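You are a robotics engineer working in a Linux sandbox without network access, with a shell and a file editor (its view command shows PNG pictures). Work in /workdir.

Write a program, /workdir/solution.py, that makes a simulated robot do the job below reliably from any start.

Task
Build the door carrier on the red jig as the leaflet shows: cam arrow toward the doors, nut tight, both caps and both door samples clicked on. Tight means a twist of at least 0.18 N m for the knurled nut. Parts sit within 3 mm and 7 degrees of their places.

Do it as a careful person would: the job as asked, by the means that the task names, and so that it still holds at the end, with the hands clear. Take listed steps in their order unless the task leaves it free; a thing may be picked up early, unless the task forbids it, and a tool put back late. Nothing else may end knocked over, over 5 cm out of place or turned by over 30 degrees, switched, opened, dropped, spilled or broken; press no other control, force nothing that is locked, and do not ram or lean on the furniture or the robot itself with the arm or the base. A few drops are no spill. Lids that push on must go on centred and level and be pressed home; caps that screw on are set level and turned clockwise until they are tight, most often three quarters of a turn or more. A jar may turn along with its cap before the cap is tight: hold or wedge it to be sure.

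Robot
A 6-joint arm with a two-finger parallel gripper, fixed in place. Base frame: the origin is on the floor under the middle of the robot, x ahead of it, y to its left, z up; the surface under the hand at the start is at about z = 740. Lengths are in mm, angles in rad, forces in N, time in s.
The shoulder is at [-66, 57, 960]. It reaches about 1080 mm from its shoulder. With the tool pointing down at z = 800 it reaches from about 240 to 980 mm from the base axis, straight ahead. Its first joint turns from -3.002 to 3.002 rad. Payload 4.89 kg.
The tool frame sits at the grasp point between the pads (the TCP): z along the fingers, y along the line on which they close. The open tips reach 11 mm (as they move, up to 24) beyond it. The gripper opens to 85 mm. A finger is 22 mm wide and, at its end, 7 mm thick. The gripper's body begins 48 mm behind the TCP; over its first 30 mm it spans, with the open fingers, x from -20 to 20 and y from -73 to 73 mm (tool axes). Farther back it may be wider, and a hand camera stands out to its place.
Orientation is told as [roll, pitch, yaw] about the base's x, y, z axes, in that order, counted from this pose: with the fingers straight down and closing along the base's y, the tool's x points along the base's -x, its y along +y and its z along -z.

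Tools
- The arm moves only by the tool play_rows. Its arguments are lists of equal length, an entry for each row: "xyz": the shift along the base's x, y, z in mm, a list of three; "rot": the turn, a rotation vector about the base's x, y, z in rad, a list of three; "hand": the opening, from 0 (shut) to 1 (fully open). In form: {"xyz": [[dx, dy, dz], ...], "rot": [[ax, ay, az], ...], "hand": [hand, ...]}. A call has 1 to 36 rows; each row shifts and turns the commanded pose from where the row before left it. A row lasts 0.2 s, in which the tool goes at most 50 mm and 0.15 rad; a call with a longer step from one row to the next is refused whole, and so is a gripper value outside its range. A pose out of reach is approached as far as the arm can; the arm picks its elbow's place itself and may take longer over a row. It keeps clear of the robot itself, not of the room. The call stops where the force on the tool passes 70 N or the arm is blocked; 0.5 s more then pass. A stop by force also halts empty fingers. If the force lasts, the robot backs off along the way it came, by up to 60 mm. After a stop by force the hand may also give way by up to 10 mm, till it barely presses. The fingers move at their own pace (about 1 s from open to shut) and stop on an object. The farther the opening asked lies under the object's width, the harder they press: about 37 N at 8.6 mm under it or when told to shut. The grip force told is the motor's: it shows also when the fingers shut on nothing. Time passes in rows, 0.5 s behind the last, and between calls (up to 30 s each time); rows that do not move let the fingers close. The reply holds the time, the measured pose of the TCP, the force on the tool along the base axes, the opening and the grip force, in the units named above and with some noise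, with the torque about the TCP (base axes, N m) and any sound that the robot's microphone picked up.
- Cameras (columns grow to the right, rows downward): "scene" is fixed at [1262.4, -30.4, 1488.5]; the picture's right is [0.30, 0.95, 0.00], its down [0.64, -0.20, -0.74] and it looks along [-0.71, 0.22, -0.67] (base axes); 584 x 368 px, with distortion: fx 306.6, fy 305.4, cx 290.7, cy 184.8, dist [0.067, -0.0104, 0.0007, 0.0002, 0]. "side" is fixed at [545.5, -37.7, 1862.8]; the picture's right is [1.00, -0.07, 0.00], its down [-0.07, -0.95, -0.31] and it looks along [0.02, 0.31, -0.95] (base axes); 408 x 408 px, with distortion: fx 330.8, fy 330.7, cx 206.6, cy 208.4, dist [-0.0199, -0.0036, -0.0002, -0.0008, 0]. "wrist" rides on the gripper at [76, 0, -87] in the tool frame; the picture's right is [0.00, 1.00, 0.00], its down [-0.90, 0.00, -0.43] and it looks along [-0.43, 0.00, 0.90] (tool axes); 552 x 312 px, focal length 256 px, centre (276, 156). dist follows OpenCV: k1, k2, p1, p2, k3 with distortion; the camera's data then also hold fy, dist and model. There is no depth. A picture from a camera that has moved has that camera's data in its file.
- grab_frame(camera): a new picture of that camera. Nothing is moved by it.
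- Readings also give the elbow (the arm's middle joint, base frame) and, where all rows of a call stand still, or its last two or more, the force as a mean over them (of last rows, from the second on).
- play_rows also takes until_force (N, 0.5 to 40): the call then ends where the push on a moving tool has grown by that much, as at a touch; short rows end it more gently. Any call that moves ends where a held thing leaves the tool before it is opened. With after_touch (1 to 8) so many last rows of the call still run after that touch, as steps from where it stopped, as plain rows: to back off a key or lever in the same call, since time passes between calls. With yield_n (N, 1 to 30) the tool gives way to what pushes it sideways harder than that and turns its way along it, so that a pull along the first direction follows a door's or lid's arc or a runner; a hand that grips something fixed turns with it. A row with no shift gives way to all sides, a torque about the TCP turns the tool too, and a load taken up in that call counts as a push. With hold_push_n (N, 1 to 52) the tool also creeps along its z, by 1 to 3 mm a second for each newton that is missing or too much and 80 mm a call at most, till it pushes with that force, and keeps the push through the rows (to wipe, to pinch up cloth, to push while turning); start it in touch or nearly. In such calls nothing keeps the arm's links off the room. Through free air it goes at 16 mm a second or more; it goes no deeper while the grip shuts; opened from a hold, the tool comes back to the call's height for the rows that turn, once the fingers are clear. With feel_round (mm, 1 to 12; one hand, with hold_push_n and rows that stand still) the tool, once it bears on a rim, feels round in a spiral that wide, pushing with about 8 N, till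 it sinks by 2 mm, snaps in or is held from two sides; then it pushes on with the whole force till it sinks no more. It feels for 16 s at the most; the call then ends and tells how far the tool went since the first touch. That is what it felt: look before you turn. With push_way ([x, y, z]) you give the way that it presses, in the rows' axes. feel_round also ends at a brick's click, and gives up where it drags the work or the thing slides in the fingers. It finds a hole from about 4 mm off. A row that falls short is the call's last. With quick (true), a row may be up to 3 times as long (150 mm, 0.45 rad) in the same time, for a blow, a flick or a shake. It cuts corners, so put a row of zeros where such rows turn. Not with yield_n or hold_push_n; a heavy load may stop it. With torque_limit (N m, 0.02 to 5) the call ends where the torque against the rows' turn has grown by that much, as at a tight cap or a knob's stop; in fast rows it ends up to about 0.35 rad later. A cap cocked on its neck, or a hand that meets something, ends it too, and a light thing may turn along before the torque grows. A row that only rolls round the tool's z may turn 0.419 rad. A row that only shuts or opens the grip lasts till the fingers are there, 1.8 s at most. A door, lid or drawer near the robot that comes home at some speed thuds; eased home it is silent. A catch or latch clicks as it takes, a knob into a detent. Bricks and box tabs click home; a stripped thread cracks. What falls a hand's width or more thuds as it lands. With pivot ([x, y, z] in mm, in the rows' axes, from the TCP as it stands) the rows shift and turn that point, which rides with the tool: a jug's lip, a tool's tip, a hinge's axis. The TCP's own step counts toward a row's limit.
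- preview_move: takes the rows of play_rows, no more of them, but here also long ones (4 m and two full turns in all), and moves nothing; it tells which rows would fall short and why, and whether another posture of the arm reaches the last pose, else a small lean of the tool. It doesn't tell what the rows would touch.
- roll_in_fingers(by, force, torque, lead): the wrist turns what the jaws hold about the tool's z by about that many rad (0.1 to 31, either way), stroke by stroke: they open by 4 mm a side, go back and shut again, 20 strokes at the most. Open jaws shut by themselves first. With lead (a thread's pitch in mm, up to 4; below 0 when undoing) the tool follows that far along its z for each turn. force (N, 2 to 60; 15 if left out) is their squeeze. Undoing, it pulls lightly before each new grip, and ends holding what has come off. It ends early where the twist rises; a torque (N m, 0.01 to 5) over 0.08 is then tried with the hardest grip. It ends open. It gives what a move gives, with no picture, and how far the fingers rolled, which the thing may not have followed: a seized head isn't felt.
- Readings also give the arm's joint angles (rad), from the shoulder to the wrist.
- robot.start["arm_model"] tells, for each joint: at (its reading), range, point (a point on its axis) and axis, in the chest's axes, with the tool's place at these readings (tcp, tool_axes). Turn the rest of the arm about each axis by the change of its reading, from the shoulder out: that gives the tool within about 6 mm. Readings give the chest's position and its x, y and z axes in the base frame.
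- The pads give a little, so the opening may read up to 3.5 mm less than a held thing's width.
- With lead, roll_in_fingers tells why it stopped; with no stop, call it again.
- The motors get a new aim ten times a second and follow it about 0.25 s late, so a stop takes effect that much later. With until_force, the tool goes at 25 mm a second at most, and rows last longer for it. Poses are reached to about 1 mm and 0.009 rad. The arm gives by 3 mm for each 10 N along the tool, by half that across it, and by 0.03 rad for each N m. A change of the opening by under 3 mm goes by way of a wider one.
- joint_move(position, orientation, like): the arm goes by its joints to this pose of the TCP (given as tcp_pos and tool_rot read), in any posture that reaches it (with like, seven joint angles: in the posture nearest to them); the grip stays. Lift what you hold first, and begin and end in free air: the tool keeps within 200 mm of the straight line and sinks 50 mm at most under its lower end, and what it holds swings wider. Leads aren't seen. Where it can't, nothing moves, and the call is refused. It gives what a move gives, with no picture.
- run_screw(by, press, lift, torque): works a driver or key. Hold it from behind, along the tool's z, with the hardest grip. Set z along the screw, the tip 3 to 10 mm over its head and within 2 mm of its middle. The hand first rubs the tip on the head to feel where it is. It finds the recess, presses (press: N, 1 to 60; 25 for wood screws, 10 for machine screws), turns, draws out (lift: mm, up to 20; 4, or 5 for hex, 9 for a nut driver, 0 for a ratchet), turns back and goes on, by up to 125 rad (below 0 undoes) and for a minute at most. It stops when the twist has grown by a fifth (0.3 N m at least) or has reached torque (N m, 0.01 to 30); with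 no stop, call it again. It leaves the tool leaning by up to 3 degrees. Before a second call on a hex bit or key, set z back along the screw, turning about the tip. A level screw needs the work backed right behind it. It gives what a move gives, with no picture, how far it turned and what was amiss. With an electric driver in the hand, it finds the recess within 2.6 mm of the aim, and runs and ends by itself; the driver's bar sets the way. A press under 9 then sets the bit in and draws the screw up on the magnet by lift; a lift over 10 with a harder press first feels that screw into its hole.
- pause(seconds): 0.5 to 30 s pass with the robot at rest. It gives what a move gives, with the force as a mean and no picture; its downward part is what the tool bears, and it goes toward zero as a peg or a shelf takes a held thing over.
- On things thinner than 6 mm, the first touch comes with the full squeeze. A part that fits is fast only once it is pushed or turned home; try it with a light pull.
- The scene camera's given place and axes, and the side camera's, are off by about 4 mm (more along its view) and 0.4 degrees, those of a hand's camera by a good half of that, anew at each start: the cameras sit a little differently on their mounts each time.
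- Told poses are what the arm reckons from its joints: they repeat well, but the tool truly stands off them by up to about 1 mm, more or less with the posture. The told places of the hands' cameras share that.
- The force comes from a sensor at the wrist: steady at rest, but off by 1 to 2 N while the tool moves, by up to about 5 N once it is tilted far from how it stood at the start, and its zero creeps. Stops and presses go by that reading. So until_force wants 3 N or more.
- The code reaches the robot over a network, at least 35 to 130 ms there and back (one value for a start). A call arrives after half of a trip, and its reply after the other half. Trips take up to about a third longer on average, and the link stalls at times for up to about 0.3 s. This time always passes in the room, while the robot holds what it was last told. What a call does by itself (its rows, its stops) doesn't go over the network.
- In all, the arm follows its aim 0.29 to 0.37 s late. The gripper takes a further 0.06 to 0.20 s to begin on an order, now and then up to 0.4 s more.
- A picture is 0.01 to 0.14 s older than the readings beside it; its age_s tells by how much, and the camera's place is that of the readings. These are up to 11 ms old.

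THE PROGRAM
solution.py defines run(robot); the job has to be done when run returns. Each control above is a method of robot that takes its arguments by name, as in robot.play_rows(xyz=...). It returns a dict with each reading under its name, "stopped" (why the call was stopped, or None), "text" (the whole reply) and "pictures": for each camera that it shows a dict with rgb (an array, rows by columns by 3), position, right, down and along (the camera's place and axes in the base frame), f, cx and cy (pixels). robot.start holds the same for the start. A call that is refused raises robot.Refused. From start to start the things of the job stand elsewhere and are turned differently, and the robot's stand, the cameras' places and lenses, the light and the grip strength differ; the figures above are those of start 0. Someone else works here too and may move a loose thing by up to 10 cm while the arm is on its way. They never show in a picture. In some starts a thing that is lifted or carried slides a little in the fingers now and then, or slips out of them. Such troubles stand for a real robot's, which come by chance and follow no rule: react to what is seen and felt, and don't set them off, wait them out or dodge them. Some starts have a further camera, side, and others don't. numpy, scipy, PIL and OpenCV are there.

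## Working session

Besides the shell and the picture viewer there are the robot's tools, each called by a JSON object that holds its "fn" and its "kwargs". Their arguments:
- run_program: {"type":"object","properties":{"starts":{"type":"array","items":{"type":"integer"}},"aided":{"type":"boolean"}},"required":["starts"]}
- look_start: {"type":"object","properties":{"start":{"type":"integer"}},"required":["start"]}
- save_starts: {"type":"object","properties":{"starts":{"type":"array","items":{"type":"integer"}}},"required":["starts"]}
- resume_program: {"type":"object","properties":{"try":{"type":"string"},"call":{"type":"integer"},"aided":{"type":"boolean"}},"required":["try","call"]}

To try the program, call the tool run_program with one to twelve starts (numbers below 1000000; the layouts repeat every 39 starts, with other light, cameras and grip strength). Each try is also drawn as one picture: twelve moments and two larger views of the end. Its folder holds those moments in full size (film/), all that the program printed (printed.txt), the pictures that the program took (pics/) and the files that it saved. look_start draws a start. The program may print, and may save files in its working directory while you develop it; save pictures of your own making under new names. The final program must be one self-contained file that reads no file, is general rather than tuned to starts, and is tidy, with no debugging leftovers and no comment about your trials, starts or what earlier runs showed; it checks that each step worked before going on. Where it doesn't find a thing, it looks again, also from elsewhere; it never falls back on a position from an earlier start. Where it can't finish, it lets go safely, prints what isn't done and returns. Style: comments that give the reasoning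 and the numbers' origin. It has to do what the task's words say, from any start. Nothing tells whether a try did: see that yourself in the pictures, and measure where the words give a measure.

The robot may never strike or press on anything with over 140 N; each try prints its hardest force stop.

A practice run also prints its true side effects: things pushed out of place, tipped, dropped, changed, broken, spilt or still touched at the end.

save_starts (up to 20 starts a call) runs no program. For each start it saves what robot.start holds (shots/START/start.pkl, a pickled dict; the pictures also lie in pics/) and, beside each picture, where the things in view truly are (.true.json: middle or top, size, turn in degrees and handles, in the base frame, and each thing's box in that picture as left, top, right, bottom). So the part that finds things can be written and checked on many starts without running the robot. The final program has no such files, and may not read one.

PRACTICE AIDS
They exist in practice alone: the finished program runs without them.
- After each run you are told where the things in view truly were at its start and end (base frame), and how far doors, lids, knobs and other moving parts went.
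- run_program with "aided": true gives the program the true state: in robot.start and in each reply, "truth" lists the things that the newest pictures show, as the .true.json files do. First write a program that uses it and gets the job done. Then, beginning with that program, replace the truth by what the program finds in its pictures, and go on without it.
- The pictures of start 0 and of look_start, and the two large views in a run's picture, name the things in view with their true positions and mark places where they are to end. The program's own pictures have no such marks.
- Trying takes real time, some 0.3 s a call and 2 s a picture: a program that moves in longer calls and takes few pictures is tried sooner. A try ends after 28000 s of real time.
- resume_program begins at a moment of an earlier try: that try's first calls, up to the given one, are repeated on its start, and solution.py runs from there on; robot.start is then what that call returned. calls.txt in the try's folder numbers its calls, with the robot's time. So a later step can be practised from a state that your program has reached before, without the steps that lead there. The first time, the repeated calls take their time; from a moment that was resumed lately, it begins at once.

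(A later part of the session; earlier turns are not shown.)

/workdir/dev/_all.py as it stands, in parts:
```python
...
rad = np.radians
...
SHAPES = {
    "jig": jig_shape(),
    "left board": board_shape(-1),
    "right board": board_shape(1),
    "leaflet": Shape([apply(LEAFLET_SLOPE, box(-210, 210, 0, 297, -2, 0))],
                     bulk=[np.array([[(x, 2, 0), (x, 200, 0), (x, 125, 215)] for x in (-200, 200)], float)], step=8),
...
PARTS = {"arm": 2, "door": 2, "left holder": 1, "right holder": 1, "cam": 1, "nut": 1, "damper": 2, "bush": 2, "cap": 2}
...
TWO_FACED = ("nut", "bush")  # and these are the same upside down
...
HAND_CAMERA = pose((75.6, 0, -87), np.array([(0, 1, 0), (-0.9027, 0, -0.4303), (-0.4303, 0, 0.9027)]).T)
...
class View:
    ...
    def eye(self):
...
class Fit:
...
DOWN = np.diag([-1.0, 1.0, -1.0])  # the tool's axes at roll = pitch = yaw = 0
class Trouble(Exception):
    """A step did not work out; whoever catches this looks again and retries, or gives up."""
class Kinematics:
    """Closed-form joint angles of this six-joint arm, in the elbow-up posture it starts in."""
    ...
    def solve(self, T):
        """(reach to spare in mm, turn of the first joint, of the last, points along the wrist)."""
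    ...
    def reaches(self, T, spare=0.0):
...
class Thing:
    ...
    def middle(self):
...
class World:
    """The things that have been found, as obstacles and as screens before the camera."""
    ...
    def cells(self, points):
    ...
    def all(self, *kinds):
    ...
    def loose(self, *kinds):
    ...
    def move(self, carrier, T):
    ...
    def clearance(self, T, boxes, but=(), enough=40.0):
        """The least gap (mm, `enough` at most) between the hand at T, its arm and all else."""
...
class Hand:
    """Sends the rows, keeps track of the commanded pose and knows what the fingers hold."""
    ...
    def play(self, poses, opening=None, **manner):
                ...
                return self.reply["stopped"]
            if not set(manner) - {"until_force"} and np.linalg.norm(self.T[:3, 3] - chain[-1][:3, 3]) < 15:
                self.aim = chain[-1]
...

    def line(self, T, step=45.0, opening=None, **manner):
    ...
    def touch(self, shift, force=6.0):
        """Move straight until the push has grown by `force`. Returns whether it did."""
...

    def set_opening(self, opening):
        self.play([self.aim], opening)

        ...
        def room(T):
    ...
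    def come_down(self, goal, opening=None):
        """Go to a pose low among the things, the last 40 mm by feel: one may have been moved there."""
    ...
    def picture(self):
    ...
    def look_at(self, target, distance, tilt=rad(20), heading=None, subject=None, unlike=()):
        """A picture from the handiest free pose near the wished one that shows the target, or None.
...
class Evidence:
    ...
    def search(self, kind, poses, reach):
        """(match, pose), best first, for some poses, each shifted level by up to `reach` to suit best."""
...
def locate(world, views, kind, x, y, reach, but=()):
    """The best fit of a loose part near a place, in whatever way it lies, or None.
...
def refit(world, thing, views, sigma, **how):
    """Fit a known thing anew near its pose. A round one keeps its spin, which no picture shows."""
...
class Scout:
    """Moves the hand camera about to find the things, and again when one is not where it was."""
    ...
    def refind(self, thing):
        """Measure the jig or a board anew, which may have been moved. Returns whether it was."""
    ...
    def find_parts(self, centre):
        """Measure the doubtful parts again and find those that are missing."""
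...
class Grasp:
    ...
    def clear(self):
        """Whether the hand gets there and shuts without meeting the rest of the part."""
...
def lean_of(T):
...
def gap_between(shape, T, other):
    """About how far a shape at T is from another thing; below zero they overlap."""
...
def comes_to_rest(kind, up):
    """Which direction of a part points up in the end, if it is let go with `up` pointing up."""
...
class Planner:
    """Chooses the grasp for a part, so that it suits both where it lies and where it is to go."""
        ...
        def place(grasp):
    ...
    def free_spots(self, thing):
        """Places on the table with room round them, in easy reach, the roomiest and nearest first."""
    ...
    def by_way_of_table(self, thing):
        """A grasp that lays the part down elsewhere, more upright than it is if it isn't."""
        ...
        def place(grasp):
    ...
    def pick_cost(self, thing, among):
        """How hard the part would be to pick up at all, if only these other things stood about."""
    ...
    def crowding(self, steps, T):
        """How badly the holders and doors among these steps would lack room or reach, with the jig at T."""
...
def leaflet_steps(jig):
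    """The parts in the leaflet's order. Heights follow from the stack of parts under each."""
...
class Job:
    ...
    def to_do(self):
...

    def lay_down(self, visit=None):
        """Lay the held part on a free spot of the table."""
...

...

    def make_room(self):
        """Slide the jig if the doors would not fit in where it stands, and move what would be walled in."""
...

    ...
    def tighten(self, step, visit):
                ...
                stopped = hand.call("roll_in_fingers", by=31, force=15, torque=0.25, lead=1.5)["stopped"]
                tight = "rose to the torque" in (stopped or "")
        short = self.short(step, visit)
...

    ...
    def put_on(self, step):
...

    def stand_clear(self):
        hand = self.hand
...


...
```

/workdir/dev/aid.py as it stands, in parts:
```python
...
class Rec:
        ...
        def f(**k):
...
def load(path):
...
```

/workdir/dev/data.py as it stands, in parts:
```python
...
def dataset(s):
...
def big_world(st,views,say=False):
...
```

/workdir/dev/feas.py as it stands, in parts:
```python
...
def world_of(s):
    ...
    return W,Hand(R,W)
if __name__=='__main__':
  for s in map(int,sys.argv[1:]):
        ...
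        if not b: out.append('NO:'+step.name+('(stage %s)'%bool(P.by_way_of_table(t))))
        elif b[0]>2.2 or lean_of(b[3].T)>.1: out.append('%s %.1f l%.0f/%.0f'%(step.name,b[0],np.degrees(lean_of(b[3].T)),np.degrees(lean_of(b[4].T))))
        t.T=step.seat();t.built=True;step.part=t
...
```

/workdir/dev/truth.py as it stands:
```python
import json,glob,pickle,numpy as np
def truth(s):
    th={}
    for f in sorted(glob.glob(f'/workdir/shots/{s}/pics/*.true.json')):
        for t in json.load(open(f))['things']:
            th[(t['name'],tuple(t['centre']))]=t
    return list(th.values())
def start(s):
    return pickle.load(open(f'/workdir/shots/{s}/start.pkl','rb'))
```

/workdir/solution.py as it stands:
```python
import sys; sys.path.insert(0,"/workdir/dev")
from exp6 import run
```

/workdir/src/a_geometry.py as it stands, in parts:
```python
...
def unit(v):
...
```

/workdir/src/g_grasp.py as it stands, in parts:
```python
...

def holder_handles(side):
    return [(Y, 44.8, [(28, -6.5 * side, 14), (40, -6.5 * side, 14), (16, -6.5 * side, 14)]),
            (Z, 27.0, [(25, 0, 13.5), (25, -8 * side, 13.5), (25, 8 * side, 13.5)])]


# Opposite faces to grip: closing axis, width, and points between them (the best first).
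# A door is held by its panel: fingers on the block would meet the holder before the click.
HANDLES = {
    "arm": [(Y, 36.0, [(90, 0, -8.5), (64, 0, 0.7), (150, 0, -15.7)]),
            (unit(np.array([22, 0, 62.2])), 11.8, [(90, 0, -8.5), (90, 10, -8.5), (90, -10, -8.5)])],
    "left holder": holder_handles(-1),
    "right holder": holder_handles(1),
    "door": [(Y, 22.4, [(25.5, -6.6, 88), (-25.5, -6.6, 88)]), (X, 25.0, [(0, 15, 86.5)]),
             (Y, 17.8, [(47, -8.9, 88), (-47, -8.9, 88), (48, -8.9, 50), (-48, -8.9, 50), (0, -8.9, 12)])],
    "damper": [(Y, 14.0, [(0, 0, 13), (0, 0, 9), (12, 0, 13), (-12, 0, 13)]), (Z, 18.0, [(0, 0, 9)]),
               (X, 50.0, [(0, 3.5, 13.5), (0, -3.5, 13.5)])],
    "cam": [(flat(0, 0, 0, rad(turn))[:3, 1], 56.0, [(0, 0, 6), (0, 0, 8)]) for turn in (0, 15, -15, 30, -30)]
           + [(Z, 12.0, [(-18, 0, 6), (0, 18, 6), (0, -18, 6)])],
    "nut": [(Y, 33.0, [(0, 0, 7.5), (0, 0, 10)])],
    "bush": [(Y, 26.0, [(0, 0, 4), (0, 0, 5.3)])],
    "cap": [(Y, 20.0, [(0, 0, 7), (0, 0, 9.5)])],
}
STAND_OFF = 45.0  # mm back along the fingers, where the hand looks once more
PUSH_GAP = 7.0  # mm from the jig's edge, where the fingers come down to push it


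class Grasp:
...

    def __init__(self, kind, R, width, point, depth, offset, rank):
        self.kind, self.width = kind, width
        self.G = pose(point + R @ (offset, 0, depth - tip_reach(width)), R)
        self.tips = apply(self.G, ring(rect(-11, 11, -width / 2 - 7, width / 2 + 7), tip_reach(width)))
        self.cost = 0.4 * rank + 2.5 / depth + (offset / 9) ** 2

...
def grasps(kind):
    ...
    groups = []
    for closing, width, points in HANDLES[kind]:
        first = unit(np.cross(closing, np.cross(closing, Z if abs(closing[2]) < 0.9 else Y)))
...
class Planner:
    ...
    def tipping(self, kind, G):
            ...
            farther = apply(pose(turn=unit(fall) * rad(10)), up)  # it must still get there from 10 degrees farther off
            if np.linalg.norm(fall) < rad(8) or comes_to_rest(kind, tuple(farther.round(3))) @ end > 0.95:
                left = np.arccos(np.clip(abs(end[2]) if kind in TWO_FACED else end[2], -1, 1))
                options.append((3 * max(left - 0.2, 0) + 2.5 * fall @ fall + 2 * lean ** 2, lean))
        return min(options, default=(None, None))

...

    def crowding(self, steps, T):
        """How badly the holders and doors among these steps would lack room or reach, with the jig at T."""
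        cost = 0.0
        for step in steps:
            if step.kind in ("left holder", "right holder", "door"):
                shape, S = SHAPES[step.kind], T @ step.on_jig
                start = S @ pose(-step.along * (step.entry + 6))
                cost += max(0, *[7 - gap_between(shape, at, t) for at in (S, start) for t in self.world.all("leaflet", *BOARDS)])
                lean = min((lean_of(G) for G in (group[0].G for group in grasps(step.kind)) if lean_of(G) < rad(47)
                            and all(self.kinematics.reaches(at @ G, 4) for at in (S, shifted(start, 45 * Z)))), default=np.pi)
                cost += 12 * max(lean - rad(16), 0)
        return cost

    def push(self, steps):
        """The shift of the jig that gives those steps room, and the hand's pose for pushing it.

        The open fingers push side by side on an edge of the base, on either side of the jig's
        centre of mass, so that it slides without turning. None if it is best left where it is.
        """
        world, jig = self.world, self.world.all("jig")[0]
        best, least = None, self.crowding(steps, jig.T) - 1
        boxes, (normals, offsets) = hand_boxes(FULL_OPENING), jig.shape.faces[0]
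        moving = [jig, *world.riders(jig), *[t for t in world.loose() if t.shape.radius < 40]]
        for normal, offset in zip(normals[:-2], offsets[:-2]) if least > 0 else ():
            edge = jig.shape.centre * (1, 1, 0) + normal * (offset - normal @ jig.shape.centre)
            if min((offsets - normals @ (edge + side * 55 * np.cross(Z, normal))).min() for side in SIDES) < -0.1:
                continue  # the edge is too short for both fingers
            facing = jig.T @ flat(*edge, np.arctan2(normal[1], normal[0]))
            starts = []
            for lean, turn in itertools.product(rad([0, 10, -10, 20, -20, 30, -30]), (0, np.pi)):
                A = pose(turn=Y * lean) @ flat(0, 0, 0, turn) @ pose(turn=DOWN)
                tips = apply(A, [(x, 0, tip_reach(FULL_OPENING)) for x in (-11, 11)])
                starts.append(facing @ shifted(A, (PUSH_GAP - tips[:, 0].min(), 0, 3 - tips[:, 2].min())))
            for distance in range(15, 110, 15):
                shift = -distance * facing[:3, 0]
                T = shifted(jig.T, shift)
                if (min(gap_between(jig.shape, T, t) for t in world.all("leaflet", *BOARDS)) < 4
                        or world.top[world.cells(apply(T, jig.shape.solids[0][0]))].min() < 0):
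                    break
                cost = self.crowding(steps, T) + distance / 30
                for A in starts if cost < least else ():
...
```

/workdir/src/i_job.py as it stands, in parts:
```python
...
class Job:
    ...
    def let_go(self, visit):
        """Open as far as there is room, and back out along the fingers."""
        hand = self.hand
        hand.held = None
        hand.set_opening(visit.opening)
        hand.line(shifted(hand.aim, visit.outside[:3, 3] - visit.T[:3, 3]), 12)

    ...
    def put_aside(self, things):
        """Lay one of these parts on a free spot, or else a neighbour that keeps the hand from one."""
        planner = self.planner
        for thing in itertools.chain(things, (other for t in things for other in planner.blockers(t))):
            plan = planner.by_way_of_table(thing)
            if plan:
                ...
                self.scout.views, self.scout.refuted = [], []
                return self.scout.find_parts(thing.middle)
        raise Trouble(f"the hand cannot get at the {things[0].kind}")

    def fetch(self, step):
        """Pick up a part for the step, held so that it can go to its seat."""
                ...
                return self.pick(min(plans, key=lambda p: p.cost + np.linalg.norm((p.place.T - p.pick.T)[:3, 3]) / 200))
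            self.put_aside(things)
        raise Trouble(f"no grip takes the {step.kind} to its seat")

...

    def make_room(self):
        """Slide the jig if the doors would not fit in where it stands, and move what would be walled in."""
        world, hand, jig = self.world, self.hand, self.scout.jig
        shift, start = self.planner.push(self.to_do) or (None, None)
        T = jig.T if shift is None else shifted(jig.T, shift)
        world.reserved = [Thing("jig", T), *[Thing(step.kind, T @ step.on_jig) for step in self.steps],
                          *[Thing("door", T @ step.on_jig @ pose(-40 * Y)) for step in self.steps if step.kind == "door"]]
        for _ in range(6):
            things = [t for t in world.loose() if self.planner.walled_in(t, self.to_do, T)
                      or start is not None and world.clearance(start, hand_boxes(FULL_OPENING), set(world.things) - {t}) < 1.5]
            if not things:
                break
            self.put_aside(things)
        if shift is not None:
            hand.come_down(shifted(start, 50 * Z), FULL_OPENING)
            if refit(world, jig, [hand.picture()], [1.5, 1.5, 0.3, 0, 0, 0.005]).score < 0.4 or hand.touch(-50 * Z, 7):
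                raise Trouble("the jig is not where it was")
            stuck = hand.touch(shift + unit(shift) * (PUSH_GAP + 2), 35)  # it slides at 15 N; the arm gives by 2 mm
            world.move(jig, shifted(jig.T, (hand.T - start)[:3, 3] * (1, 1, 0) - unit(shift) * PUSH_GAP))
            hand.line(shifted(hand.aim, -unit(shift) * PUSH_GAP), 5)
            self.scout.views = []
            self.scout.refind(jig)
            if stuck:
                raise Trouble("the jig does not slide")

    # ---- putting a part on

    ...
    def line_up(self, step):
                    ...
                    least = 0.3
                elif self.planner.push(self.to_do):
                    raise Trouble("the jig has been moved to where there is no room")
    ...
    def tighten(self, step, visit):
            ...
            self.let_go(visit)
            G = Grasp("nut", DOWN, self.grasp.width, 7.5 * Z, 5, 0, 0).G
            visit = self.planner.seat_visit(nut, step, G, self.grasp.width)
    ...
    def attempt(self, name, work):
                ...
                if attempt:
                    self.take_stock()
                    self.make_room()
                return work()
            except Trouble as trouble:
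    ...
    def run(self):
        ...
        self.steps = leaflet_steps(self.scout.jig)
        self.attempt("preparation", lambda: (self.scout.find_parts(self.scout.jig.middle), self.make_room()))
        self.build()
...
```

```bash
cd /workdir/dev; cat > mkworlds.py <<'E'
from feas import *
import data
out={}
for s in range(39):
    W,H=world_of(s)
    for t in W.things:
        if t.shape.radius<40: t.T[2,3]=740 if t.T[2,3]<746 else 752 if t.T[2,3]>751 else t.T[2,3]
    if s in data.STARTS:
        st,views,things,cam=data.dataset(s);W=data.big_world(st,views);small=[t for t in things if t.shape.radius<40];W.things+=small
        for i in sorted({v.tag[1] for v in views if v.tag[0]=='close'}):
            V=[v for v in views if v.tag==('close',i)];t=things[i];f=locate(W,V,t.kind,*t.middle[:2],14,[t]);t.T=f.T;t.level=f.level
    out[s]=([(t.kind,t.T,t.level) for t in W.things],W.top.astype(np.float16),W.room.astype(np.float16))
pickle.dump(out,open('worlds.pkl','wb'))
E
time python mkworlds.py
cat > dry.py <<'E'
"""logic test: kinematic robot, perception replaced by the truth"""
import lib
from aid import *
import truth as tr
WORLDS=pickle.load(open('/workdir/dev/worlds.pkl','rb'))
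class Dry:
    class Refused(Exception): pass
    def __init__(s,n):
        s.start=dict(tr.start(n));s.T=pose(s.start['tcp_pos'],DOWN);s.t=0;s.op=85.;s.worst={};s.where=''
    def reply(s,stopped=None,heard=None):
        return dict(stopped=stopped,heard=heard,text='',time=s.t,tcp_pos=list(s.T[:3,3]),tool_rot=list(Rotation.from_matrix(s.T[:3,:3]@DOWN).as_euler('xyz')),contact_force=[0,0,0],moment=[0,0,0],opening=s.op,finger_force=0)
    def play_rows(s,xyz,rot,hand,**k):
        assert len(xyz)<=36
        H=s.job.hand;W=H.world;st=[f.name for f in traceback.extract_stack()];where=[n for n in st if n in('pick','lay_down','line_up','insert','tighten','make_room','put_on','look_at','stand_clear')][-1]
        op=85*hand[-1]
        if where=='pick' and st[-4]=='set_opening' and 'let_go' not in st: s.op=op+12 if op else 11.8
        elif not H.held: s.op=op
        for d,w in zip(xyz,rot):
            assert np.linalg.norm(d)<=50 and np.linalg.norm(w)<=.15,(d,w)
            s.T=pose(s.T[:3,3]+d,pose(turn=w)[:3,:3]@s.T[:3,:3]);s.t+=max(.2,np.linalg.norm(d)/25*('until_force' in k))
            if W.kinematics.solve(s.T)[0]<-6: s.worst['reach '+where]=W.kinematics.solve(s.T)[0]
            if 'go' in st:
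                g=W.clearance(s.T,hand_boxes(s.op),[H.held],5)
                if H.held: g=min([g]+[gap_between(H.held.shape,s.T@H.grip,t) for t in W.things if t is not H.held and np.linalg.norm(t.middle-s.T[:3,3])<t.shape.radius+H.held.shape.radius+60])
                if g<0: s.worst[where+str(H.held and H.held.kind)]=round(g,1)
        s.t+=.7
        if where=='insert' and 'touch' in st: s.T=shifted(s.T,-unit(np.array(xyz[0]))*(11.5 if H.held.kind=='nut' else 3));return s.reply('touch','snap')
        if where=='lay_down' and 'touch' in st: s.T=shifted(s.T,Z*2);return s.reply('touch')
        return s.reply()
    def roll_in_fingers(s,**k):
        s.T=shifted(s.T,-8.5*Z);s.op+=8;return s.reply('rose to the torque')
    def grab_frame(s,camera):
        C=s.T@HAND_CAMERA
        return dict(pictures={'wrist':dict(rgb=np.zeros((312,552,3),np.uint8),position=C[:3,3],right=C[:3,0],down=C[:3,1],along=C[:3,2],f=256.,cx=276.,cy=156.)})
lib.refit=lambda world,thing,views,sigma,**k: Fit(thing.T.copy(),.8,100)
def inspect(self,t):
    v=self.hand.look_at(t.middle,170,rad(25),None,t);v2=v and self.hand.look_at(t.middle,150,rad(38),None,t,[v])
    if not v2: OUT.append('NOVIEW '+t.kind)
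    t.doubtful=False;return True
Scout.inspect=inspect;Scout.refind=lambda self,t: False
_lay=Job.lay_down
def lay(self,visit=None):
    t=self.hand.held;_lay(self,visit);up=comes_to_rest(t.kind,tuple(t.T[2,:3].round(3)))
    R=pose(turn=turn_between(t.T[:3,:3]@up,Z))@t.T;t.T=t.shape.lying(R,*apply(t.T,t.shape.centre)[:2],740);t.level=True
    if t.kind in TWO_FACED and t.T[2,2]<0: t.T=t.T@pose(2*t.shape.centre,X*np.pi)
    OUT.append('>table t%.0f'%np.degrees(tilt_of(t.T)))
Job.lay_down=lay
_pick=Job.pick
def pick(self,p):
    l=np.degrees([lean_of(p.pick.T),lean_of(p.place.T)])
    if l.max()>17 or p.cost>3.2 or not hasattr(p.place,'seat'): OUT.append('%s %.1f l%.0f/%.0f'%(p.thing.kind,p.cost,*l))
    _pick(self,p)
Job.pick=pick
_push=Planner.push
def push(self,steps):
    r=_push(self,steps)
    if r: OUT.append('PUSH %.0f l%.0f left %.1f'%(np.linalg.norm(r[0]),np.degrees(lean_of(r[1])),self.crowding(steps,shifted(self.world.all('jig')[0].T,r[0]))))
    elif self.crowding(steps,self.world.all('jig')[0].T)>1: OUT.append('CROWDED')
    return r
Planner.push=push
def setup(s):
    r=Dry(s);j=r.job=Job(r);W=j.world;th,top,room=WORLDS[s];W.top,W.room=top.astype(np.float32),room.astype(np.float32)
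    for k,T,l in th: W.things.append(Thing(k,T.copy()));W.things[-1].level=l;W.things[-1].doubtful=SHAPES[k].radius<40
    j.scout.jig=W.all('jig')[0];j.steps=leaflet_steps(j.scout.jig)
    for k,n in PARTS.items():
        while len(W.all(k))<n: t=Thing(k,np.eye(4));t.T=flat(*j.planner.free_spots(t)[0],740);W.things.append(t)
    return r,j
OUT=[]
if __name__=='__main__':
  for s in map(int,sys.argv[1:]):
    OUT.clear();t0=time.time();r,j=setup(s)
    try:
        j.scout.find_parts(j.scout.jig.middle);j.make_room()
        for step in j.steps: j.put_on(step)
        j.stand_clear()
    except Trouble as e: OUT.append('TROUBLE %s @%s'%(e,j.to_do[0].name))
    except Exception: OUT.append(traceback.format_exc()[-500:])
    print(s,'; '.join(OUT),r.worst or '','| %ds cpu%d'%(r.t,time.time()-t0),flush=True)
E
python dry.py 21 11
```

```text
21   | 472s cpu13
11 CROWDED; nut 3.5 l30/30; bush 5.8 l30/30 {'line_updoor': np.float64(-8.9)} | 496s cpu28
real	4m7.363s
user	5m46.147s
sys	0m1.024s
```

```bash
cd /workdir/dev; export OMP_NUM_THREADS=1 OPENBLAS_NUM_THREADS=1; (python dry.py $(seq 0 2 38) > /tmp/d0.txt 2>&1 &) ; python - <<'E'
from dry import *
for s in (11,34,16):
    r,j=setup(s);W=j.world;jig=j.scout.jig;K=W.kinematics;P=j.planner
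    print(s,[round(P.crowding(j.steps,jig.T@flat(0,d,0)),1) for d in range(0,110,15)],jig.shape.centre)
    for nm,ed,z in (('base',-165,3),('plate',-75.2,90)):
      facing=jig.T@flat(0,ed,0,rad(-90));o=[]
      op=85 if nm=='base' else 30
      for lean,turn in itertools.product(rad([0,10,-10,20,-20,30,-30]),(0,np.pi)):
        A=pose(turn=Y*lean)@flat(0,0,0,turn)@pose(turn=DOWN);tips=apply(A,[(x,0,tip_reach(op)) for x in(-11,11)])
        A=facing@shifted(A,(7-tips[:,0].min(),0,z-tips[:,2].min()))
        o.append('%d/%d: %.0f r%.0f'%(np.degrees(lean),np.degrees(turn),W.clearance(A,hand_boxes(op)),K.solve(A)[0]))
      print(nm,' | '.join(o))
E
python dry.py $(seq 1 2 38) > /tmp/d1.txt 2>&1; cat /tmp/d0.txt /tmp/d1.txt | sed 's/np.float64//g'
```

```text
11 [np.float64(56.1), np.float64(45.9), np.float64(30.6), np.float64(20.6), np.float64(8.0), np.float64(1.7), 0.0, 0.0] [  0.   -52.79  31.11]
base 0/0: -0 r24 | 0/180: 3 r-40 | 10/0: 3 r-23 | 10/180: -13 r-40 | -10/0: -13 r67 | -10/180: 3 r-39 | 20/0: 3 r-70 | 20/180: -14 r-70 | -20/0: -14 r106 | -20/180: 3 r-39 | 29/0: -4 r-116 | 29/180: -14 r-116 | -29/0: -15 r138 | -29/180: -15 r-39
plate 0/0: 7 r102 | 0/180: 7 r-38 | 10/0: 7 r52 | 10/180: 7 r-39 | -10/0: 5 r150 | -10/180: 5 r-38 | 20/0: 7 r3 | 20/180: 7 r-40 | -20/0: 3 r194 | -20/180: 3 r-37 | 29/0: 7 r-45 | 29/180: 7 r-45 | -29/0: 1 r234 | -29/180: 1 r-38
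34 [np.float64(181.0), np.float64(131.4), np.float64(87.0), np.float64(65.0), np.float64(19.7), np.float64(8.8), np.float64(8.8), np.float64(2.9)] [  0.   -52.79  31.11]
base 0/0: -0 r-86 | 0/180: -3 r-86 | 10/0: 3 r-132 | 10/180: -13 r-132 | -10/0: -13 r-43 | -10/180: 3 r-43 | 20/0: 3 r-178 | 20/180: -13 r-178 | -20/0: -14 r-4 | -20/180: 3 r-4 | 29/0: -11 r-224 | 29/180: -14 r-224 | -29/0: -12 r29 | -29/180: -10 r28
plate 0/0: 7 r-7 | 0/180: 7 r-7 | 10/0: 7 r-56 | 10/180: 7 r-56 | -10/0: 5 r41 | -10/180: 5 r39 | 20/0: 7 r-105 | 20/180: 7 r-105 | -20/0: 3 r85 | -20/180: 3 r40 | 29/0: 7 r-152 | 29/180: 7 r-152 | -29/0: 1 r124 | -29/180: 1 r38
16 [np.float64(84.7), np.float64(66.4), np.float64(44.3), np.float64(19.1), np.float64(6.9), 0.0, 0.0, 0.0] [  0.   -52.79  31.11]
base 0/0: -0 r9 | 0/180: -6 r8 | 10/0: 3 r-38 | 10/180: -14 r-38 | -10/0: -13 r52 | -10/180: 3 r10 | 20/0: 1 r-85 | 20/180: -14 r-85 | -20/0: -14 r92 | -20/180: 3 r10 | 29/0: -16 r-131 | 29/180: -16 r-131 | -29/0: -12 r125 | -29/180: -12 r9
plate 0/0: 7 r87 | 0/180: 7 r14 | 10/0: 7 r37 | 10/180: 7 r10 | -10/0: 5 r135 | -10/180: 5 r17 | 20/0: 7 r-12 | 20/180: 7 r-12 | -20/0: 3 r181 | -20/180: 3 r18 | 29/0: 7 r-60 | 29/180: 7 r-60 | -29/0: 1 r221 | -29/180: 1 r17
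0 damper 1.1 l19/0; cam 1.0 l21/0  | 484s cpu16
2 bush 2.7 l24/15; bush 5.4 l2/45  | 495s cpu37
4 PUSH 15 l0 left 0.0; damper 7.8 l30/52; >table t89; damper 2.4 l14/38; >table t0  | 580s cpu24
6   | 477s cpu18
8 door 0.3 l0/0; >table t0  | 531s cpu41
10 PUSH 15 l0 left 0.0; cap 8.1 l15/45; >table t120; cap 5.0 l0/15; >table t91; cap 2.8 l16/45; >table t1  | 587s cpu46
12 damper 4.5 l30/30; door 2.9 l30/30  | 497s cpu16
14 nut 4.9 l30/30  | 515s cpu14
16 PUSH 75 l10 left 0.0; TROUBLE the hand cannot get at the cam @cam  | 195s cpu5
18 TROUBLE the hand cannot get at the damper @left damper  | 139s cpu4
20   | 511s cpu14
22 damper 4.0 l30/30; door 1.6 l30/15; >table t1; cap 3.1 l30/30; door 2.9 l29/30  | 537s cpu26
24 TROUBLE the hand cannot get at the bush @right arm  | 68s cpu35
26   | 502s cpu16
28 door 2.2 l30/30  | 496s cpu11
30 damper 6.0 l45/45; nut 3.0 l30/30  | 480s cpu16
32   | 484s cpu12
34 CROWDED; cam 3.3 l34/30; >table t1; bush 5.8 l30/30; bush 3.6 l24/30; >table t1; bush 6.7 l44/45; right holder 4.9 l45/45; left holder 0.3 l0/0; >table t0; left holder 0.3 l0/0; >table t0; left holder 0.3 l0/0; >table t0; left holder 0.3 l0/0; >table t0; left holder 0.3 l0/0; >table t0; TROUBLE no grip takes the left holder to its seat @left holder  | 534s cpu35
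36 damper 2.4 l30/15; >table t1; damper 0.4 l1/0; >table t0; damper 5.2 l30/30; nut 2.8 l30/30; door 2.3 l30/30  | 546s cpu28
38   | 484s cpu14
1 cap 3.0 l30/30  | 500s cpu32
3 damper 7.8 l30/52; >table t89; damper 2.5 l14/38; >table t0; nut 1.4 l34/0; cap 8.1 l15/45; >table t120; cap 4.6 l30/52; >table t0  | 617s cpu38
5 PUSH 45 l0 left 0.0; arm 1.0 l0/8; >table t8; arm 1.3 l23/15  | 561s cpu27
7 damper 4.0 l30/30; door 2.8 l45/23; >table t1; nut 6.6 l45/45; door 4.6 l45/45  | 526s cpu30
9 cap 2.8 l30/30  | 495s cpu24
11 CROWDED; nut 3.5 l30/30; bush 5.8 l30/30 {'line_updoor': (-8.9)} | 496s cpu29
13 damper 3.3 l15/52; >table t0; bush 2.7 l22/15  | 529s cpu19
15 TROUBLE the hand cannot get at the damper @left damper  | 136s cpu11
17   | 494s cpu15
19 PUSH 30 l0 left 0.0; door 0.8 l15/8; >table t1; right holder 0.3 l0/0; >table t0; bush 1.0 l0/0; >table t0; bush 0.9 l0/0; >table t0; bush 0.9 l0/0; >table t0; bush 0.9 l0/0; >table t0; TROUBLE the hand cannot get at the arm @left arm  | 289s cpu116
21   | 472s cpu12
23   | 487s cpu13
25 damper 0.6 l0/0; >table t0  | 522s cpu17
27 damper 4.7 l0/52; >table t38; damper 1.0 l8/15; >table t1; bush 3.5 l5/30; cap 4.0 l6/52; >table t0  | 610s cpu45
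29   | 478s cpu24
31 damper 1.0 l15/8; >table t1; bush 5.6 l30/30  | 516s cpu22
33 door 0.9 l15/15; >table t0; door 0.8 l15/15; >table t0; door 0.8 l15/15; >table t0; door 0.8 l15/15; >table t0; door 0.8 l15/15; >table t0; door 0.8 l15/15; >table t0; TROUBLE no grip takes the door to its seat @left door  | 631s cpu25
35 damper 3.9 l30/30; door 2.9 l30/30  | 470s cpu11
37 TROUBLE the hand cannot get at the damper @left damper  | 130s cpu9
```

```bash
cd /workdir/dev; export OMP_NUM_THREADS=1 OPENBLAS_NUM_THREADS=1; python - <<'E'
from dry import *
r,j=setup(0);K=j.world.kinematics;print(K.foot,[ (x,round(K.solve(pose((x,0,800),DOWN))[0])) for x in (200,240,280,320,360,960,980,1000)])
for s,kind,xy in ((15,'damper',(252,844)),(37,'damper',(209,790)),(18,'damper',(374,912)),(16,'cam',(1021,396))):
    r,j=setup(s);W=j.world;P=j.planner;K=W.kinematics
    t=min(W.all(kind),key=lambda t:np.linalg.norm(t.middle[:2]-xy))
    print(s,t.T[:3,3],'room',W.room[W.cells(t.middle)],'top',W.top[W.cells(t.middle)],[(u.kind,round(gap_between(t.shape,t.T,u))) for u in W.things if u is not t and gap_between(t.shape,t.T,u)<90])
    print('  now',P.pick_cost(t,W.things),'alone',P.pick_cost(t,[t]),[(u.kind,round(P.pick_cost(t,[x for x in W.things if x is not u]),1)) for u in W.things if u is not t and gap_between(t.shape,t.T,u)<90])
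    for d in W.all('door'):
        if gap_between(t.shape,t.T,d)<90: print('  door',P.pick_cost(d,W.things),P.free_spots(d),bool(P.by_way_of_table(d)))
E
```

```text
[ 60.   -0.1 960. ] [(200, -259), (240, -180), (280, -126), (320, -77), (360, -32), (960, 17), (980, -3), (1000, -23)]
15 [250.76 837.62 740.  ] room 148.0 top 123.0 [('cam', 89), ('door', 33), ('left board', 2)]
  now inf alone 0.36030480872604165 [('cam', inf), ('door', inf), ('left board', np.float64(0.7))]
  door 0.31283185307179584 [array([530., 615.]), array([880., 450.]), array([970., 435.]), array([960., 345.]), array([330., 965.])] True
37 [211.48 795.23 740.  ] room 204.0 top 179.0 [('left board', 3), ('door', 39), ('left holder', 64), ('bush', 79)]
  now inf alone 0.34044953338806494 [('left board', np.float64(0.9)), ('door', inf), ('left holder', inf), ('bush', inf)]
  door 0.31297077748095703 [array([810.,   0.]), array([550., 775.]), array([215., 915.]), array([945., 130.]), array([540., 865.])] True
18 [380.11 909.78 740.  ] room 155.0 top 130.0 [('door', 41), ('left board', 5)]
  now inf alone 0.7485240609061031 [('door', inf), ('left board', inf)]
  door 0.31283185307179584 [array([620., 850.]), array([615., 940.]), array([525., 945.]), array([ 420., 1005.]), array([ 555., 1030.])] True
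16 [1025.33  389.92  740.  ] room 285.0 top 260.0 [('left board', 68), ('door', 72)]
  now inf alone inf [('left board', inf), ('door', inf)]
  door 0.2526197056928363 [array([650., 555.]), array([910., 530.]), array([1045., -260.]), array([1110., -325.]), array([1000.,  535.])] True
```

```bash
cd /workdir/dev; cat > exp7.py <<'E'
from aid import *
def run(robot):
    W=World(Kinematics(robot.start));H=Hand(robot,W);K=W.kinematics;first=True
    for az in (0,45,80):
      for z in (765,900):
        o=[]
        for yaw,lean in ((0,0),(90,0),(-90,0),(150,0),(0,30),(0,-30)):
            def P(r):
                return flat(*K.foot[:2],z,rad(az))@pose(X*r)@pose(turn=Y*rad(lean))@flat(0,0,0,rad(yaw))@pose(turn=DOWN)
            rs=list(range(500,130,-15));chain=[H.T,shifted(P(500),Z*200)]+[P(r) for r in rs]
            r=robot.preview_move(xyz=[(b-a)[:3,3].tolist() for a,b in zip(chain,chain[1:])],rot=[rotvec(b[:3,:3]@a[:3,:3].T).tolist() for a,b in zip(chain,chain[1:])],hand=[1]*(len(chain)-1))
            if first: print(r['text'][:700]);first=False
            import re
            m=re.search(r'rows? (\d+)',r['text']);n=int(m.group(1)) if m else None
            o.append('y%d l%d:%s(%s)'%(yaw,lean,rs[n-2] if n and n>1 else n,round(K.solve(P(rs[n-2]))[0]+200) if n and n>1 else ''))
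        print(az,z,' '.join(o))
E
echo 'import sys; sys.path.insert(0,"/workdir/dev")
from exp7 import run' > ../solution.py
```

```text
(no output)
```

{"fn": "run_program", "kwargs": {"starts": [12]}}

```text
start 12: the program ran to its end; ended at 5 s after 36 calls; force stops 0; side effects: none; picture: runs/017_start12/film.png
truly, at the start (base frame, mm): carrier jig middle [729.0, 460.0, 809.0], turned -45.0 degrees; carrier arm middle [487.0, 557.0, 791.0], turned -135.0 degrees; damper middle [291.0, 539.0, 749.0], turned -73.0 degrees; pivot bush middle [381.0, 839.0, 744.0], turned 167.0 degrees; left door holder middle [330.0, 619.0, 765.0], turned 135.0 degrees; carrier arm middle [826.0, 218.0, 791.0], turned -135.0 degrees; damper middle [643.0, 298.0, 749.0], turned -82.0 degrees; pivot bush middle [907.0, 247.0, 756.0], turned -167.0 degrees; right door holder middle [888.0, 61.0, 765.0], turned 135.0 degrees; cam middle [305.0, 733.0, 746.0], turned -138.0 degrees; pivot cap middle [450.0, 438.0, 747.0], turned 149.0 degrees; door sample middle [486.0, 744.0, 802.0], turned -135.0 degrees; pivot cap middle [1010.0, 52.0, 747.0], turned -156.0 degrees; door sample middle [1013.0, 217.0, 802.0], turned 45.0 degrees; knurled nut middle [914.0, 364.0, 757.0], turned -98.0 degrees
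truly, at the end (base frame, mm): carrier jig middle [729.0, 460.0, 809.0], turned -45.0 degrees; carrier arm middle [487.0, 557.0, 791.0], turned -135.0 degrees; damper middle [291.0, 539.0, 749.0], turned -73.0 degrees; pivot bush middle [381.0, 839.0, 744.0], turned 167.0 degrees; left door holder middle [330.0, 619.0, 765.0], turned 135.0 degrees; carrier arm middle [826.0, 218.0, 791.0], turned -135.0 degrees; damper middle [643.0, 298.0, 749.0], turned -82.0 degrees; pivot bush middle [907.0, 247.0, 756.0], turned -167.0 degrees; right door holder middle [888.0, 61.0, 765.0], turned 135.0 degrees; cam middle [305.0, 733.0, 746.0], turned -138.0 degrees; pivot cap middle [450.0, 438.0, 747.0], turned 149.0 degrees; door sample middle [486.0, 744.0, 802.0], turned -135.0 degrees; pivot cap middle [1010.0, 52.0, 747.0], turned -156.0 degrees; door sample middle [1013.0, 217.0, 802.0], turned 45.0 degrees; knurled nut middle [914.0, 364.0, 757.0], turned -98.0 degrees
would fall short: row 18, 19, 20, 21, 22, 23, 24, 25, 26 (row 18: the arm would meet the robot's body; short by 14.0 mm and 0.0 rad; no clear posture reaches the last pose from here; it does with the tool turned by [-0.367, 0.367, 0.0] rad about the base axes)
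0 765 y0 l0:260(123) y90 l0:260(123) y-90 l0:260(123) y150 l0:290(157) y0 l30:140(134) y0 l-30:380(132)
0 900 y0 l0:185(28) y90 l0:185(28) y-90 l0:185(28) y150 l0:290(157) y0 l30:None() y0 l-30:350(95)
45 765 y0 l0:260(123) y90 l0:260(123) y-90 l0:260(123) y150 l0:1() y0 l30:140(134) y0 l-30:380(132)
45 900 y0 l0:185(28) y90 l0:185(28) y-90 l0:185(28) y150 l0:1() y0 l30:None() y0 l-30:350(95)
80 765 y0 l0:260(123) y90 l0:260(123) y-90 l0:260(123) y150 l0:1() y0 l30:140(134) y0 l-30:380(132)
80 900 y0 l0:320(191) y90 l0:320(191) y-90 l0:320(191) y150 l0:1() y0 l30:200(203) y0 l-30:365(114)
```

```bash
cd /workdir/src; cat > ../dev/ed.py <<'E'
def sub(f,a,b,n=1):
    f='/workdir/src/'+f;s=open(f).read();assert s.count(a)>=1,(f,a);assert n==0 or s.count(a)==n,('count',s.count(a),a);open(f,'w').write(s.replace(a,b))
def cut(f,a,b,new):
    """replace from the start of a up to (not including) b; b=None: to the end"""
    f='/workdir/src/'+f;s=open(f).read();assert s.count(a)==1,(s.count(a),a);i=s.index(a);j=len(s) if b is None else s.index(b,i+1);open(f,'w').write(s[:i]+new+s[j:])
E
cd ../dev; python - <<'E'
from ed import *
f='g_grasp.py'
cut(f,'def holder_handles','STAND_OFF =','''def holder_handles(side):
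    return [(Y, 44.8, [(28, -6.5 * side, 14), (40, -6.5 * side, 14), (16, -6.5 * side, 14)], 0),
            (Z, 27.0, [(25, 0, 13.5), (25, -8 * side, 13.5), (25, 8 * side, 13.5)], 0)]


# Opposite faces to grip: closing axis, width, points between them (the best first), and a
# cost for a poorer hold. A door is held by its panel: fingers on its block would meet the
# holder before the click. A damper's highest point serves where it lies against a board's edge.
HANDLES = {
    "arm": [(Y, 36.0, [(90, 0, -8.5), (64, 0, 0.7), (150, 0, -15.7)], 0),
            (unit(np.array([22, 0, 62.2])), 11.8, [(90, 0, -8.5), (90, 10, -8.5), (90, -10, -8.5)], 0)],
    "left holder": holder_handles(-1),
    "right holder": holder_handles(1),
    "door": [(Y, 22.4, [(25.5, -6.6, 88), (-25.5, -6.6, 88)], 0), (X, 25.0, [(0, 15, 86.5)], 1),
             (Y, 17.8, [(47, -8.9, 88), (-47, -8.9, 88), (48, -8.9, 50), (-48, -8.9, 50), (0, -8.9, 12)], 0)],
    "damper": [(Y, 14.0, [(0, 0, 13), (0, 0, 9), (12, 0, 13), (-12, 0, 13), (0, 0, 15.4)], 0), (Z, 18.0, [(0, 0, 9)], 0),
               (X, 50.0, [(0, 3.5, 13.5), (0, -3.5, 13.5), (0, 0, 15.4)], 0.5)],
    "cam": [(flat(0, 0, 0, rad(turn))[:3, 1], 56.0, [(0, 0, 6), (0, 0, 8)], 0) for turn in (0, 15, -15, 30, -30)]
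           + [(Z, 12.0, [(-18, 0, 6), (0, 18, 6), (0, -18, 6)], 0), (X, 69.2, [(6.6, 0, 6), (6.6, 0, 8)], 2)],
    "nut": [(Y, 33.0, [(0, 0, 7.5), (0, 0, 10)], 0)],
    "bush": [(Y, 26.0, [(0, 0, 4), (0, 0, 5.3)], 0)],
    "cap": [(Y, 20.0, [(0, 0, 7), (0, 0, 9.5)], 0)],
}
''')
sub(f,'depth, offset, rank):\n        self.kind','depth, offset=0.0, cost=0.0):\n        self.kind')
sub(f,'self.cost = 0.4 * rank + 2.5','self.cost = cost + 2.5')
sub(f,'for closing, width, points in HANDLES','for closing, width, points, cost in HANDLES')
sub(f,'depth, offset, rank)\n','depth, offset, cost + 0.4 * rank)\n')
sub(f,'PUSH_GAP = 7.0  # mm from the jig\'s edge, where the fingers come down to push it\n','PUSH_GAP, PUSH_OPENING = 7.0, 55.0  # where the fingers come down to push the jig; they fit between its arms\n')
cut(f,'''            if np.linalg.norm(fall) < rad(8) or''','''        return min(options, default''','''            stable = any(rest[2, :3] @ end > 0.99 or kind in ROUND and abs(np.arcsin(rest[2, 2]) - np.arcsin(end[2])) < 0.14
                         for rest in rests(kind)) or kind in TWO_FACED and end[2] < -0.99
            if stable and (np.linalg.norm(fall) < rad(8) or comes_to_rest(kind, tuple(farther.round(3))) @ end > 0.95):
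                left = np.arccos(np.clip(abs(end[2]) if kind in TWO_FACED else end[2], -1, 1))
                options.append((3 * max(left - 0.2, 0) + 2.5 * fall @ fall + 2 * lean ** 2, lean))
''')
cut(f,'    def crowding(',None,'''    def crowding(self, steps, T):
        """How badly the parts at the arms' ends would lack room or reach, with the jig at T."""
        cost = 0.0
        for step in steps:
            if np.linalg.norm(step.on_jig[:2, 3]) > 100:
                shape, S = SHAPES[step.kind], T @ step.on_jig
                start = S @ pose(-step.along * (step.entry + 6))
                cost += max(0, *[7 - gap_between(shape, at, t) for at in (S, start) for t in self.world.all("leaflet", *BOARDS)])
                turns = sorted((group[0].G for group in grasps(step.kind)), key=lean_of)
                lean = next((lean_of(G) for G in turns if lean_of(G) < rad(47) for spun in spins(step.kind, S, 45)
                             if all(self.kinematics.reaches(shifted(spun @ G, by), 4) for by in (0 * Z, (start - S)[:3, 3] + 30 * Z))), np.pi)
                cost += 12 * max(lean - rad(16), 0)
        return cost

    def push(self, steps):
        """The shift of the jig that gives the steps room, if the first needs any, and the hand's pose for it.

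        The fingers push side by side on the front edge of the jig's plate, either side of its
        centre of mass, so that it slides backward without turning.
        """
        world, jig, boxes = self.world, self.world.all("jig")[0], hand_boxes(PUSH_OPENING)
        if self.crowding(steps[:1], jig.T) < 1:
            return None
        starts = []
        for lean, yaw in itertools.product(rad([0, -10, -20, 10]), rad([-90, 90])):
            A = pose(turn=X * lean) @ flat(0, 0, 0, yaw) @ pose(turn=DOWN)
            tips = apply(A, [(x, 0, tip_reach(PUSH_OPENING)) for x in (-11, 11)])
            A = jig.T @ shifted(A, (0, -75.2 - PUSH_GAP - tips[:, 1].max(), 88 - tips[:, 2].min()))
            if all(self.kinematics.reaches(B, 2) and world.clearance(B, boxes) > 1.5 for B in (A, shifted(A, 50 * Z))):
                starts.append(A)
        best, least = None, self.crowding(steps, jig.T) - 0.5
        for distance in range(15, 110, 15) if starts else ():
            shift = distance * jig.T[:3, 1]
            T = shifted(jig.T, shift)
            if (min(gap_between(jig.shape, T, t) for t in world.all("leaflet", *BOARDS)) < 4
                    or world.top[world.cells(apply(T, jig.shape.solids[0][0]))].min() < 0):
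                break
            cost = self.crowding(steps, T) + distance / 30
            if cost < least:
                best, least = (shift, starts[0]), cost
        return best
''')
f='i_job.py'
cut(f,'    def make_room(self):','    # ---- putting a part on','''    def make_room(self):
        """Slide the jig if the next part would not fit in where it stands, and move what would be walled in."""
        world, hand, jig, steps = self.world, self.hand, self.scout.jig, self.to_do
        shift, start = self.planner.push(steps) or (None, None)
        T = jig.T if shift is None else shifted(jig.T, shift)
        world.reserved = [Thing("jig", T), *[Thing(step.kind, T @ step.on_jig) for step in steps],
                          *[Thing("door", T @ step.on_jig @ pose(-40 * Y)) for step in steps if step.kind == "door"]]
        for _ in range(4) if shift is not None or steps[0].kind == "arm" else ():
            if not self.put_aside([t for t in world.loose() if self.planner.walled_in(t, steps, T)]):
                break
        if shift is None:
            return
        hand.come_down(shifted(start, 50 * Z), PUSH_OPENING)
        if refit(world, jig, [hand.picture()], [1.5, 1.5, 0.3, 0, 0, 0.005]).score < 0.4 or hand.touch(-50 * Z, 7):
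            raise Trouble("the jig is not where it was")
        stuck = hand.touch(shift + unit(shift) * (PUSH_GAP + 2), 40)  # it slides at 15 to 25 N; the arm gives by 2 mm
        world.move(jig, shifted(jig.T, (hand.T - start)[:3, 3] * (1, 1, 0) - unit(shift) * PUSH_GAP))
        hand.line(shifted(hand.aim, -unit(shift) * PUSH_GAP), 5)
        self.scout.views = []
        self.scout.refind(jig)
        if stuck:
            raise Trouble("the jig does not slide")

''')
sub(f,'''keeps the hand from one."""''','''keeps the hand from one.

        Returns whether it could.
        """''')
sub(f,'''                return self.scout.find_parts(thing.middle)
        raise Trouble(f"the hand cannot get at the {things[0].kind}")
''','''                self.scout.find_parts(thing.middle)
                return True
        return False
''')
sub(f,'''            self.put_aside(things)
        raise''','''            if not self.put_aside(things):
                break
        raise''')
sub(f,'''        hand = self.hand
        self.fetch(step)
''','''        hand = self.hand
        self.make_room()
        self.fetch(step)
''')
sub(f,'''                    self.take_stock()
                    self.make_room()
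''','''                    self.take_stock()
''')
sub(f,'''self.attempt("preparation", lambda: (self.scout.find_parts(self.scout.jig.middle), self.make_room()))''','''self.attempt("search for the parts", lambda: self.scout.find_parts(self.scout.jig.middle))''')
sub(f,'self.planner.push(self.to_do):','self.planner.push([step]):')
sub(f,'7.5 * Z, 5, 0, 0).G','7.5 * Z, 5).G')
E
sed -i 's/;j.make_room()//; s/elif self.crowding(steps,self/elif self.crowding(steps[:1],self/' dry.py
export OMP_NUM_THREADS=1 OPENBLAS_NUM_THREADS=1; (python dry.py 4 10 16 18 24 34 36 7 > /tmp/d0.txt 2>&1 &) ;python dry.py 3 5 11 15 19 33 37 > /tmp/d1.txt 2>&1; sleep 30; cat /tmp/d0.txt /tmp/d1.txt | sed 's/np.float64//g'
```

```text
4 damper 7.8 l30/52; >table t89; damper 2.4 l14/38; >table t0; PUSH 15 l0 left 0.0  | 576s cpu27
10 cap 8.4 l30/45; >table t91; cap 2.8 l16/45; >table t1; PUSH 15 l0 left 0.0  | 550s cpu25
16 TROUBLE no grip takes the cam to its seat @cam  | 172s cpu7
18 TROUBLE no grip takes the damper to its seat @left damper  | 139s cpu8
24 TROUBLE no grip takes the bush to its seat @left bush  | 273s cpu133
34 cam 3.3 l34/30; >table t1; PUSH 105 l10 left 0.0; bush 4.8 l34/45; >table t1; door 3.0 l30/30 {'reach line_up': (-6.260684176835639)} | 560s cpu56
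36 damper 2.9 l30/15; >table t1; nut 2.8 l30/30; door 2.3 l30/30  | 517s cpu34
7 damper 4.0 l30/30; door 2.8 l45/23; >table t1; nut 6.6 l45/45; door 4.6 l45/45  | 526s cpu36
3 damper 7.9 l30/52; >table t89; damper 2.5 l14/38; >table t0; nut 1.4 l34/0; cap 8.4 l30/45; >table t91; cap 2.9 l16/45; >table t1  | 607s cpu33
5 cap 0.6 l0/0; >table t0; PUSH 45 l0 left 0.0  | 559s cpu29
11 nut 3.5 l30/30; bush 5.8 l30/30; PUSH 90 l0 left 0.0  | 513s cpu40
15 damper 4.0 l15/15  | 485s cpu21
19 cap 4.1 l3/45; door 0.3 l0/0; >table t0; cap 1.6 l23/15; PUSH 30 l0 left 0.0  | 550s cpu62
33 door 0.9 l15/8; >table t1; door 2.3 l30/30  | 527s cpu31
37 damper 3.8 l15/15; bush 3.5 l31/30; >table t1; cap 6.7 l31/15; >table t91; cap 3.7 l1/52; >table t0  | 584s cpu94
```

```bash
cd /workdir/dev; export OMP_NUM_THREADS=1 OPENBLAS_NUM_THREADS=1; python - <<'E'
from dry import *
for s,kind,xy in ((18,'damper',(374,912)),(16,'cam',(1021,396))):
    r,j=setup(s);W=j.world;P=j.planner;K=W.kinematics
    t=min(W.all(kind),key=lambda t:np.linalg.norm(t.middle[:2]-xy));W.things=[u for u in W.things if u.kind!='door']
    print(s,'yaw',np.degrees(yaw_of(t.T)),np.degrees(np.arctan2(*(t.middle-K.foot)[1::-1])),P.pick_cost(t,W.things))
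    for gr in grasps(kind):
        A=t.T@gr[0].G
        if lean_of(A)<rad(50) and K.reaches(A,-8):
            ok=[g for g in gr if apply(t.T,g.tips)[:,2].min()>741 and g.clear]
            gaps=[round(W.clearance(t.T@g.G,hand_boxes(g.width+7,g.width),[t]),1) for g in ok]
            print(gr[0].width,round(np.degrees(lean_of(A))),'reach',round(K.solve(A)[0]),round(K.solve(shifted(A,-45*A[:3,2]+25*Z))[0]),len(ok),gaps[:3],max(gaps,default=None),np.argmax(np.array(gaps)>.5) if gaps else '')
E
```

```text
18 yaw 160.0 70.99220638211774 inf
50.0 45 reach 105 143 34 [np.float64(-8.3), np.float64(-6.2), np.float64(-7.6)] -1.6 0
50.0 30 reach 73 96 52 [np.float64(-4.2), np.float64(-3.7), np.float64(-5.3)] 0.7 51
50.0 15 reach 22 30 56 [np.float64(-5.7), np.float64(-5.3), np.float64(-4.6)] 1.2 55
16 yaw 137.6801653242693 22.325470581372947 inf
69.2 45 reach 11 45 9 [np.float64(-8.4), np.float64(-9.5), np.float64(-8.4)] -8.4 0
69.2 45 reach 11 45 9 [np.float64(-6.8), np.float64(-9.5), np.float64(-5.4)] -5.4 0
```

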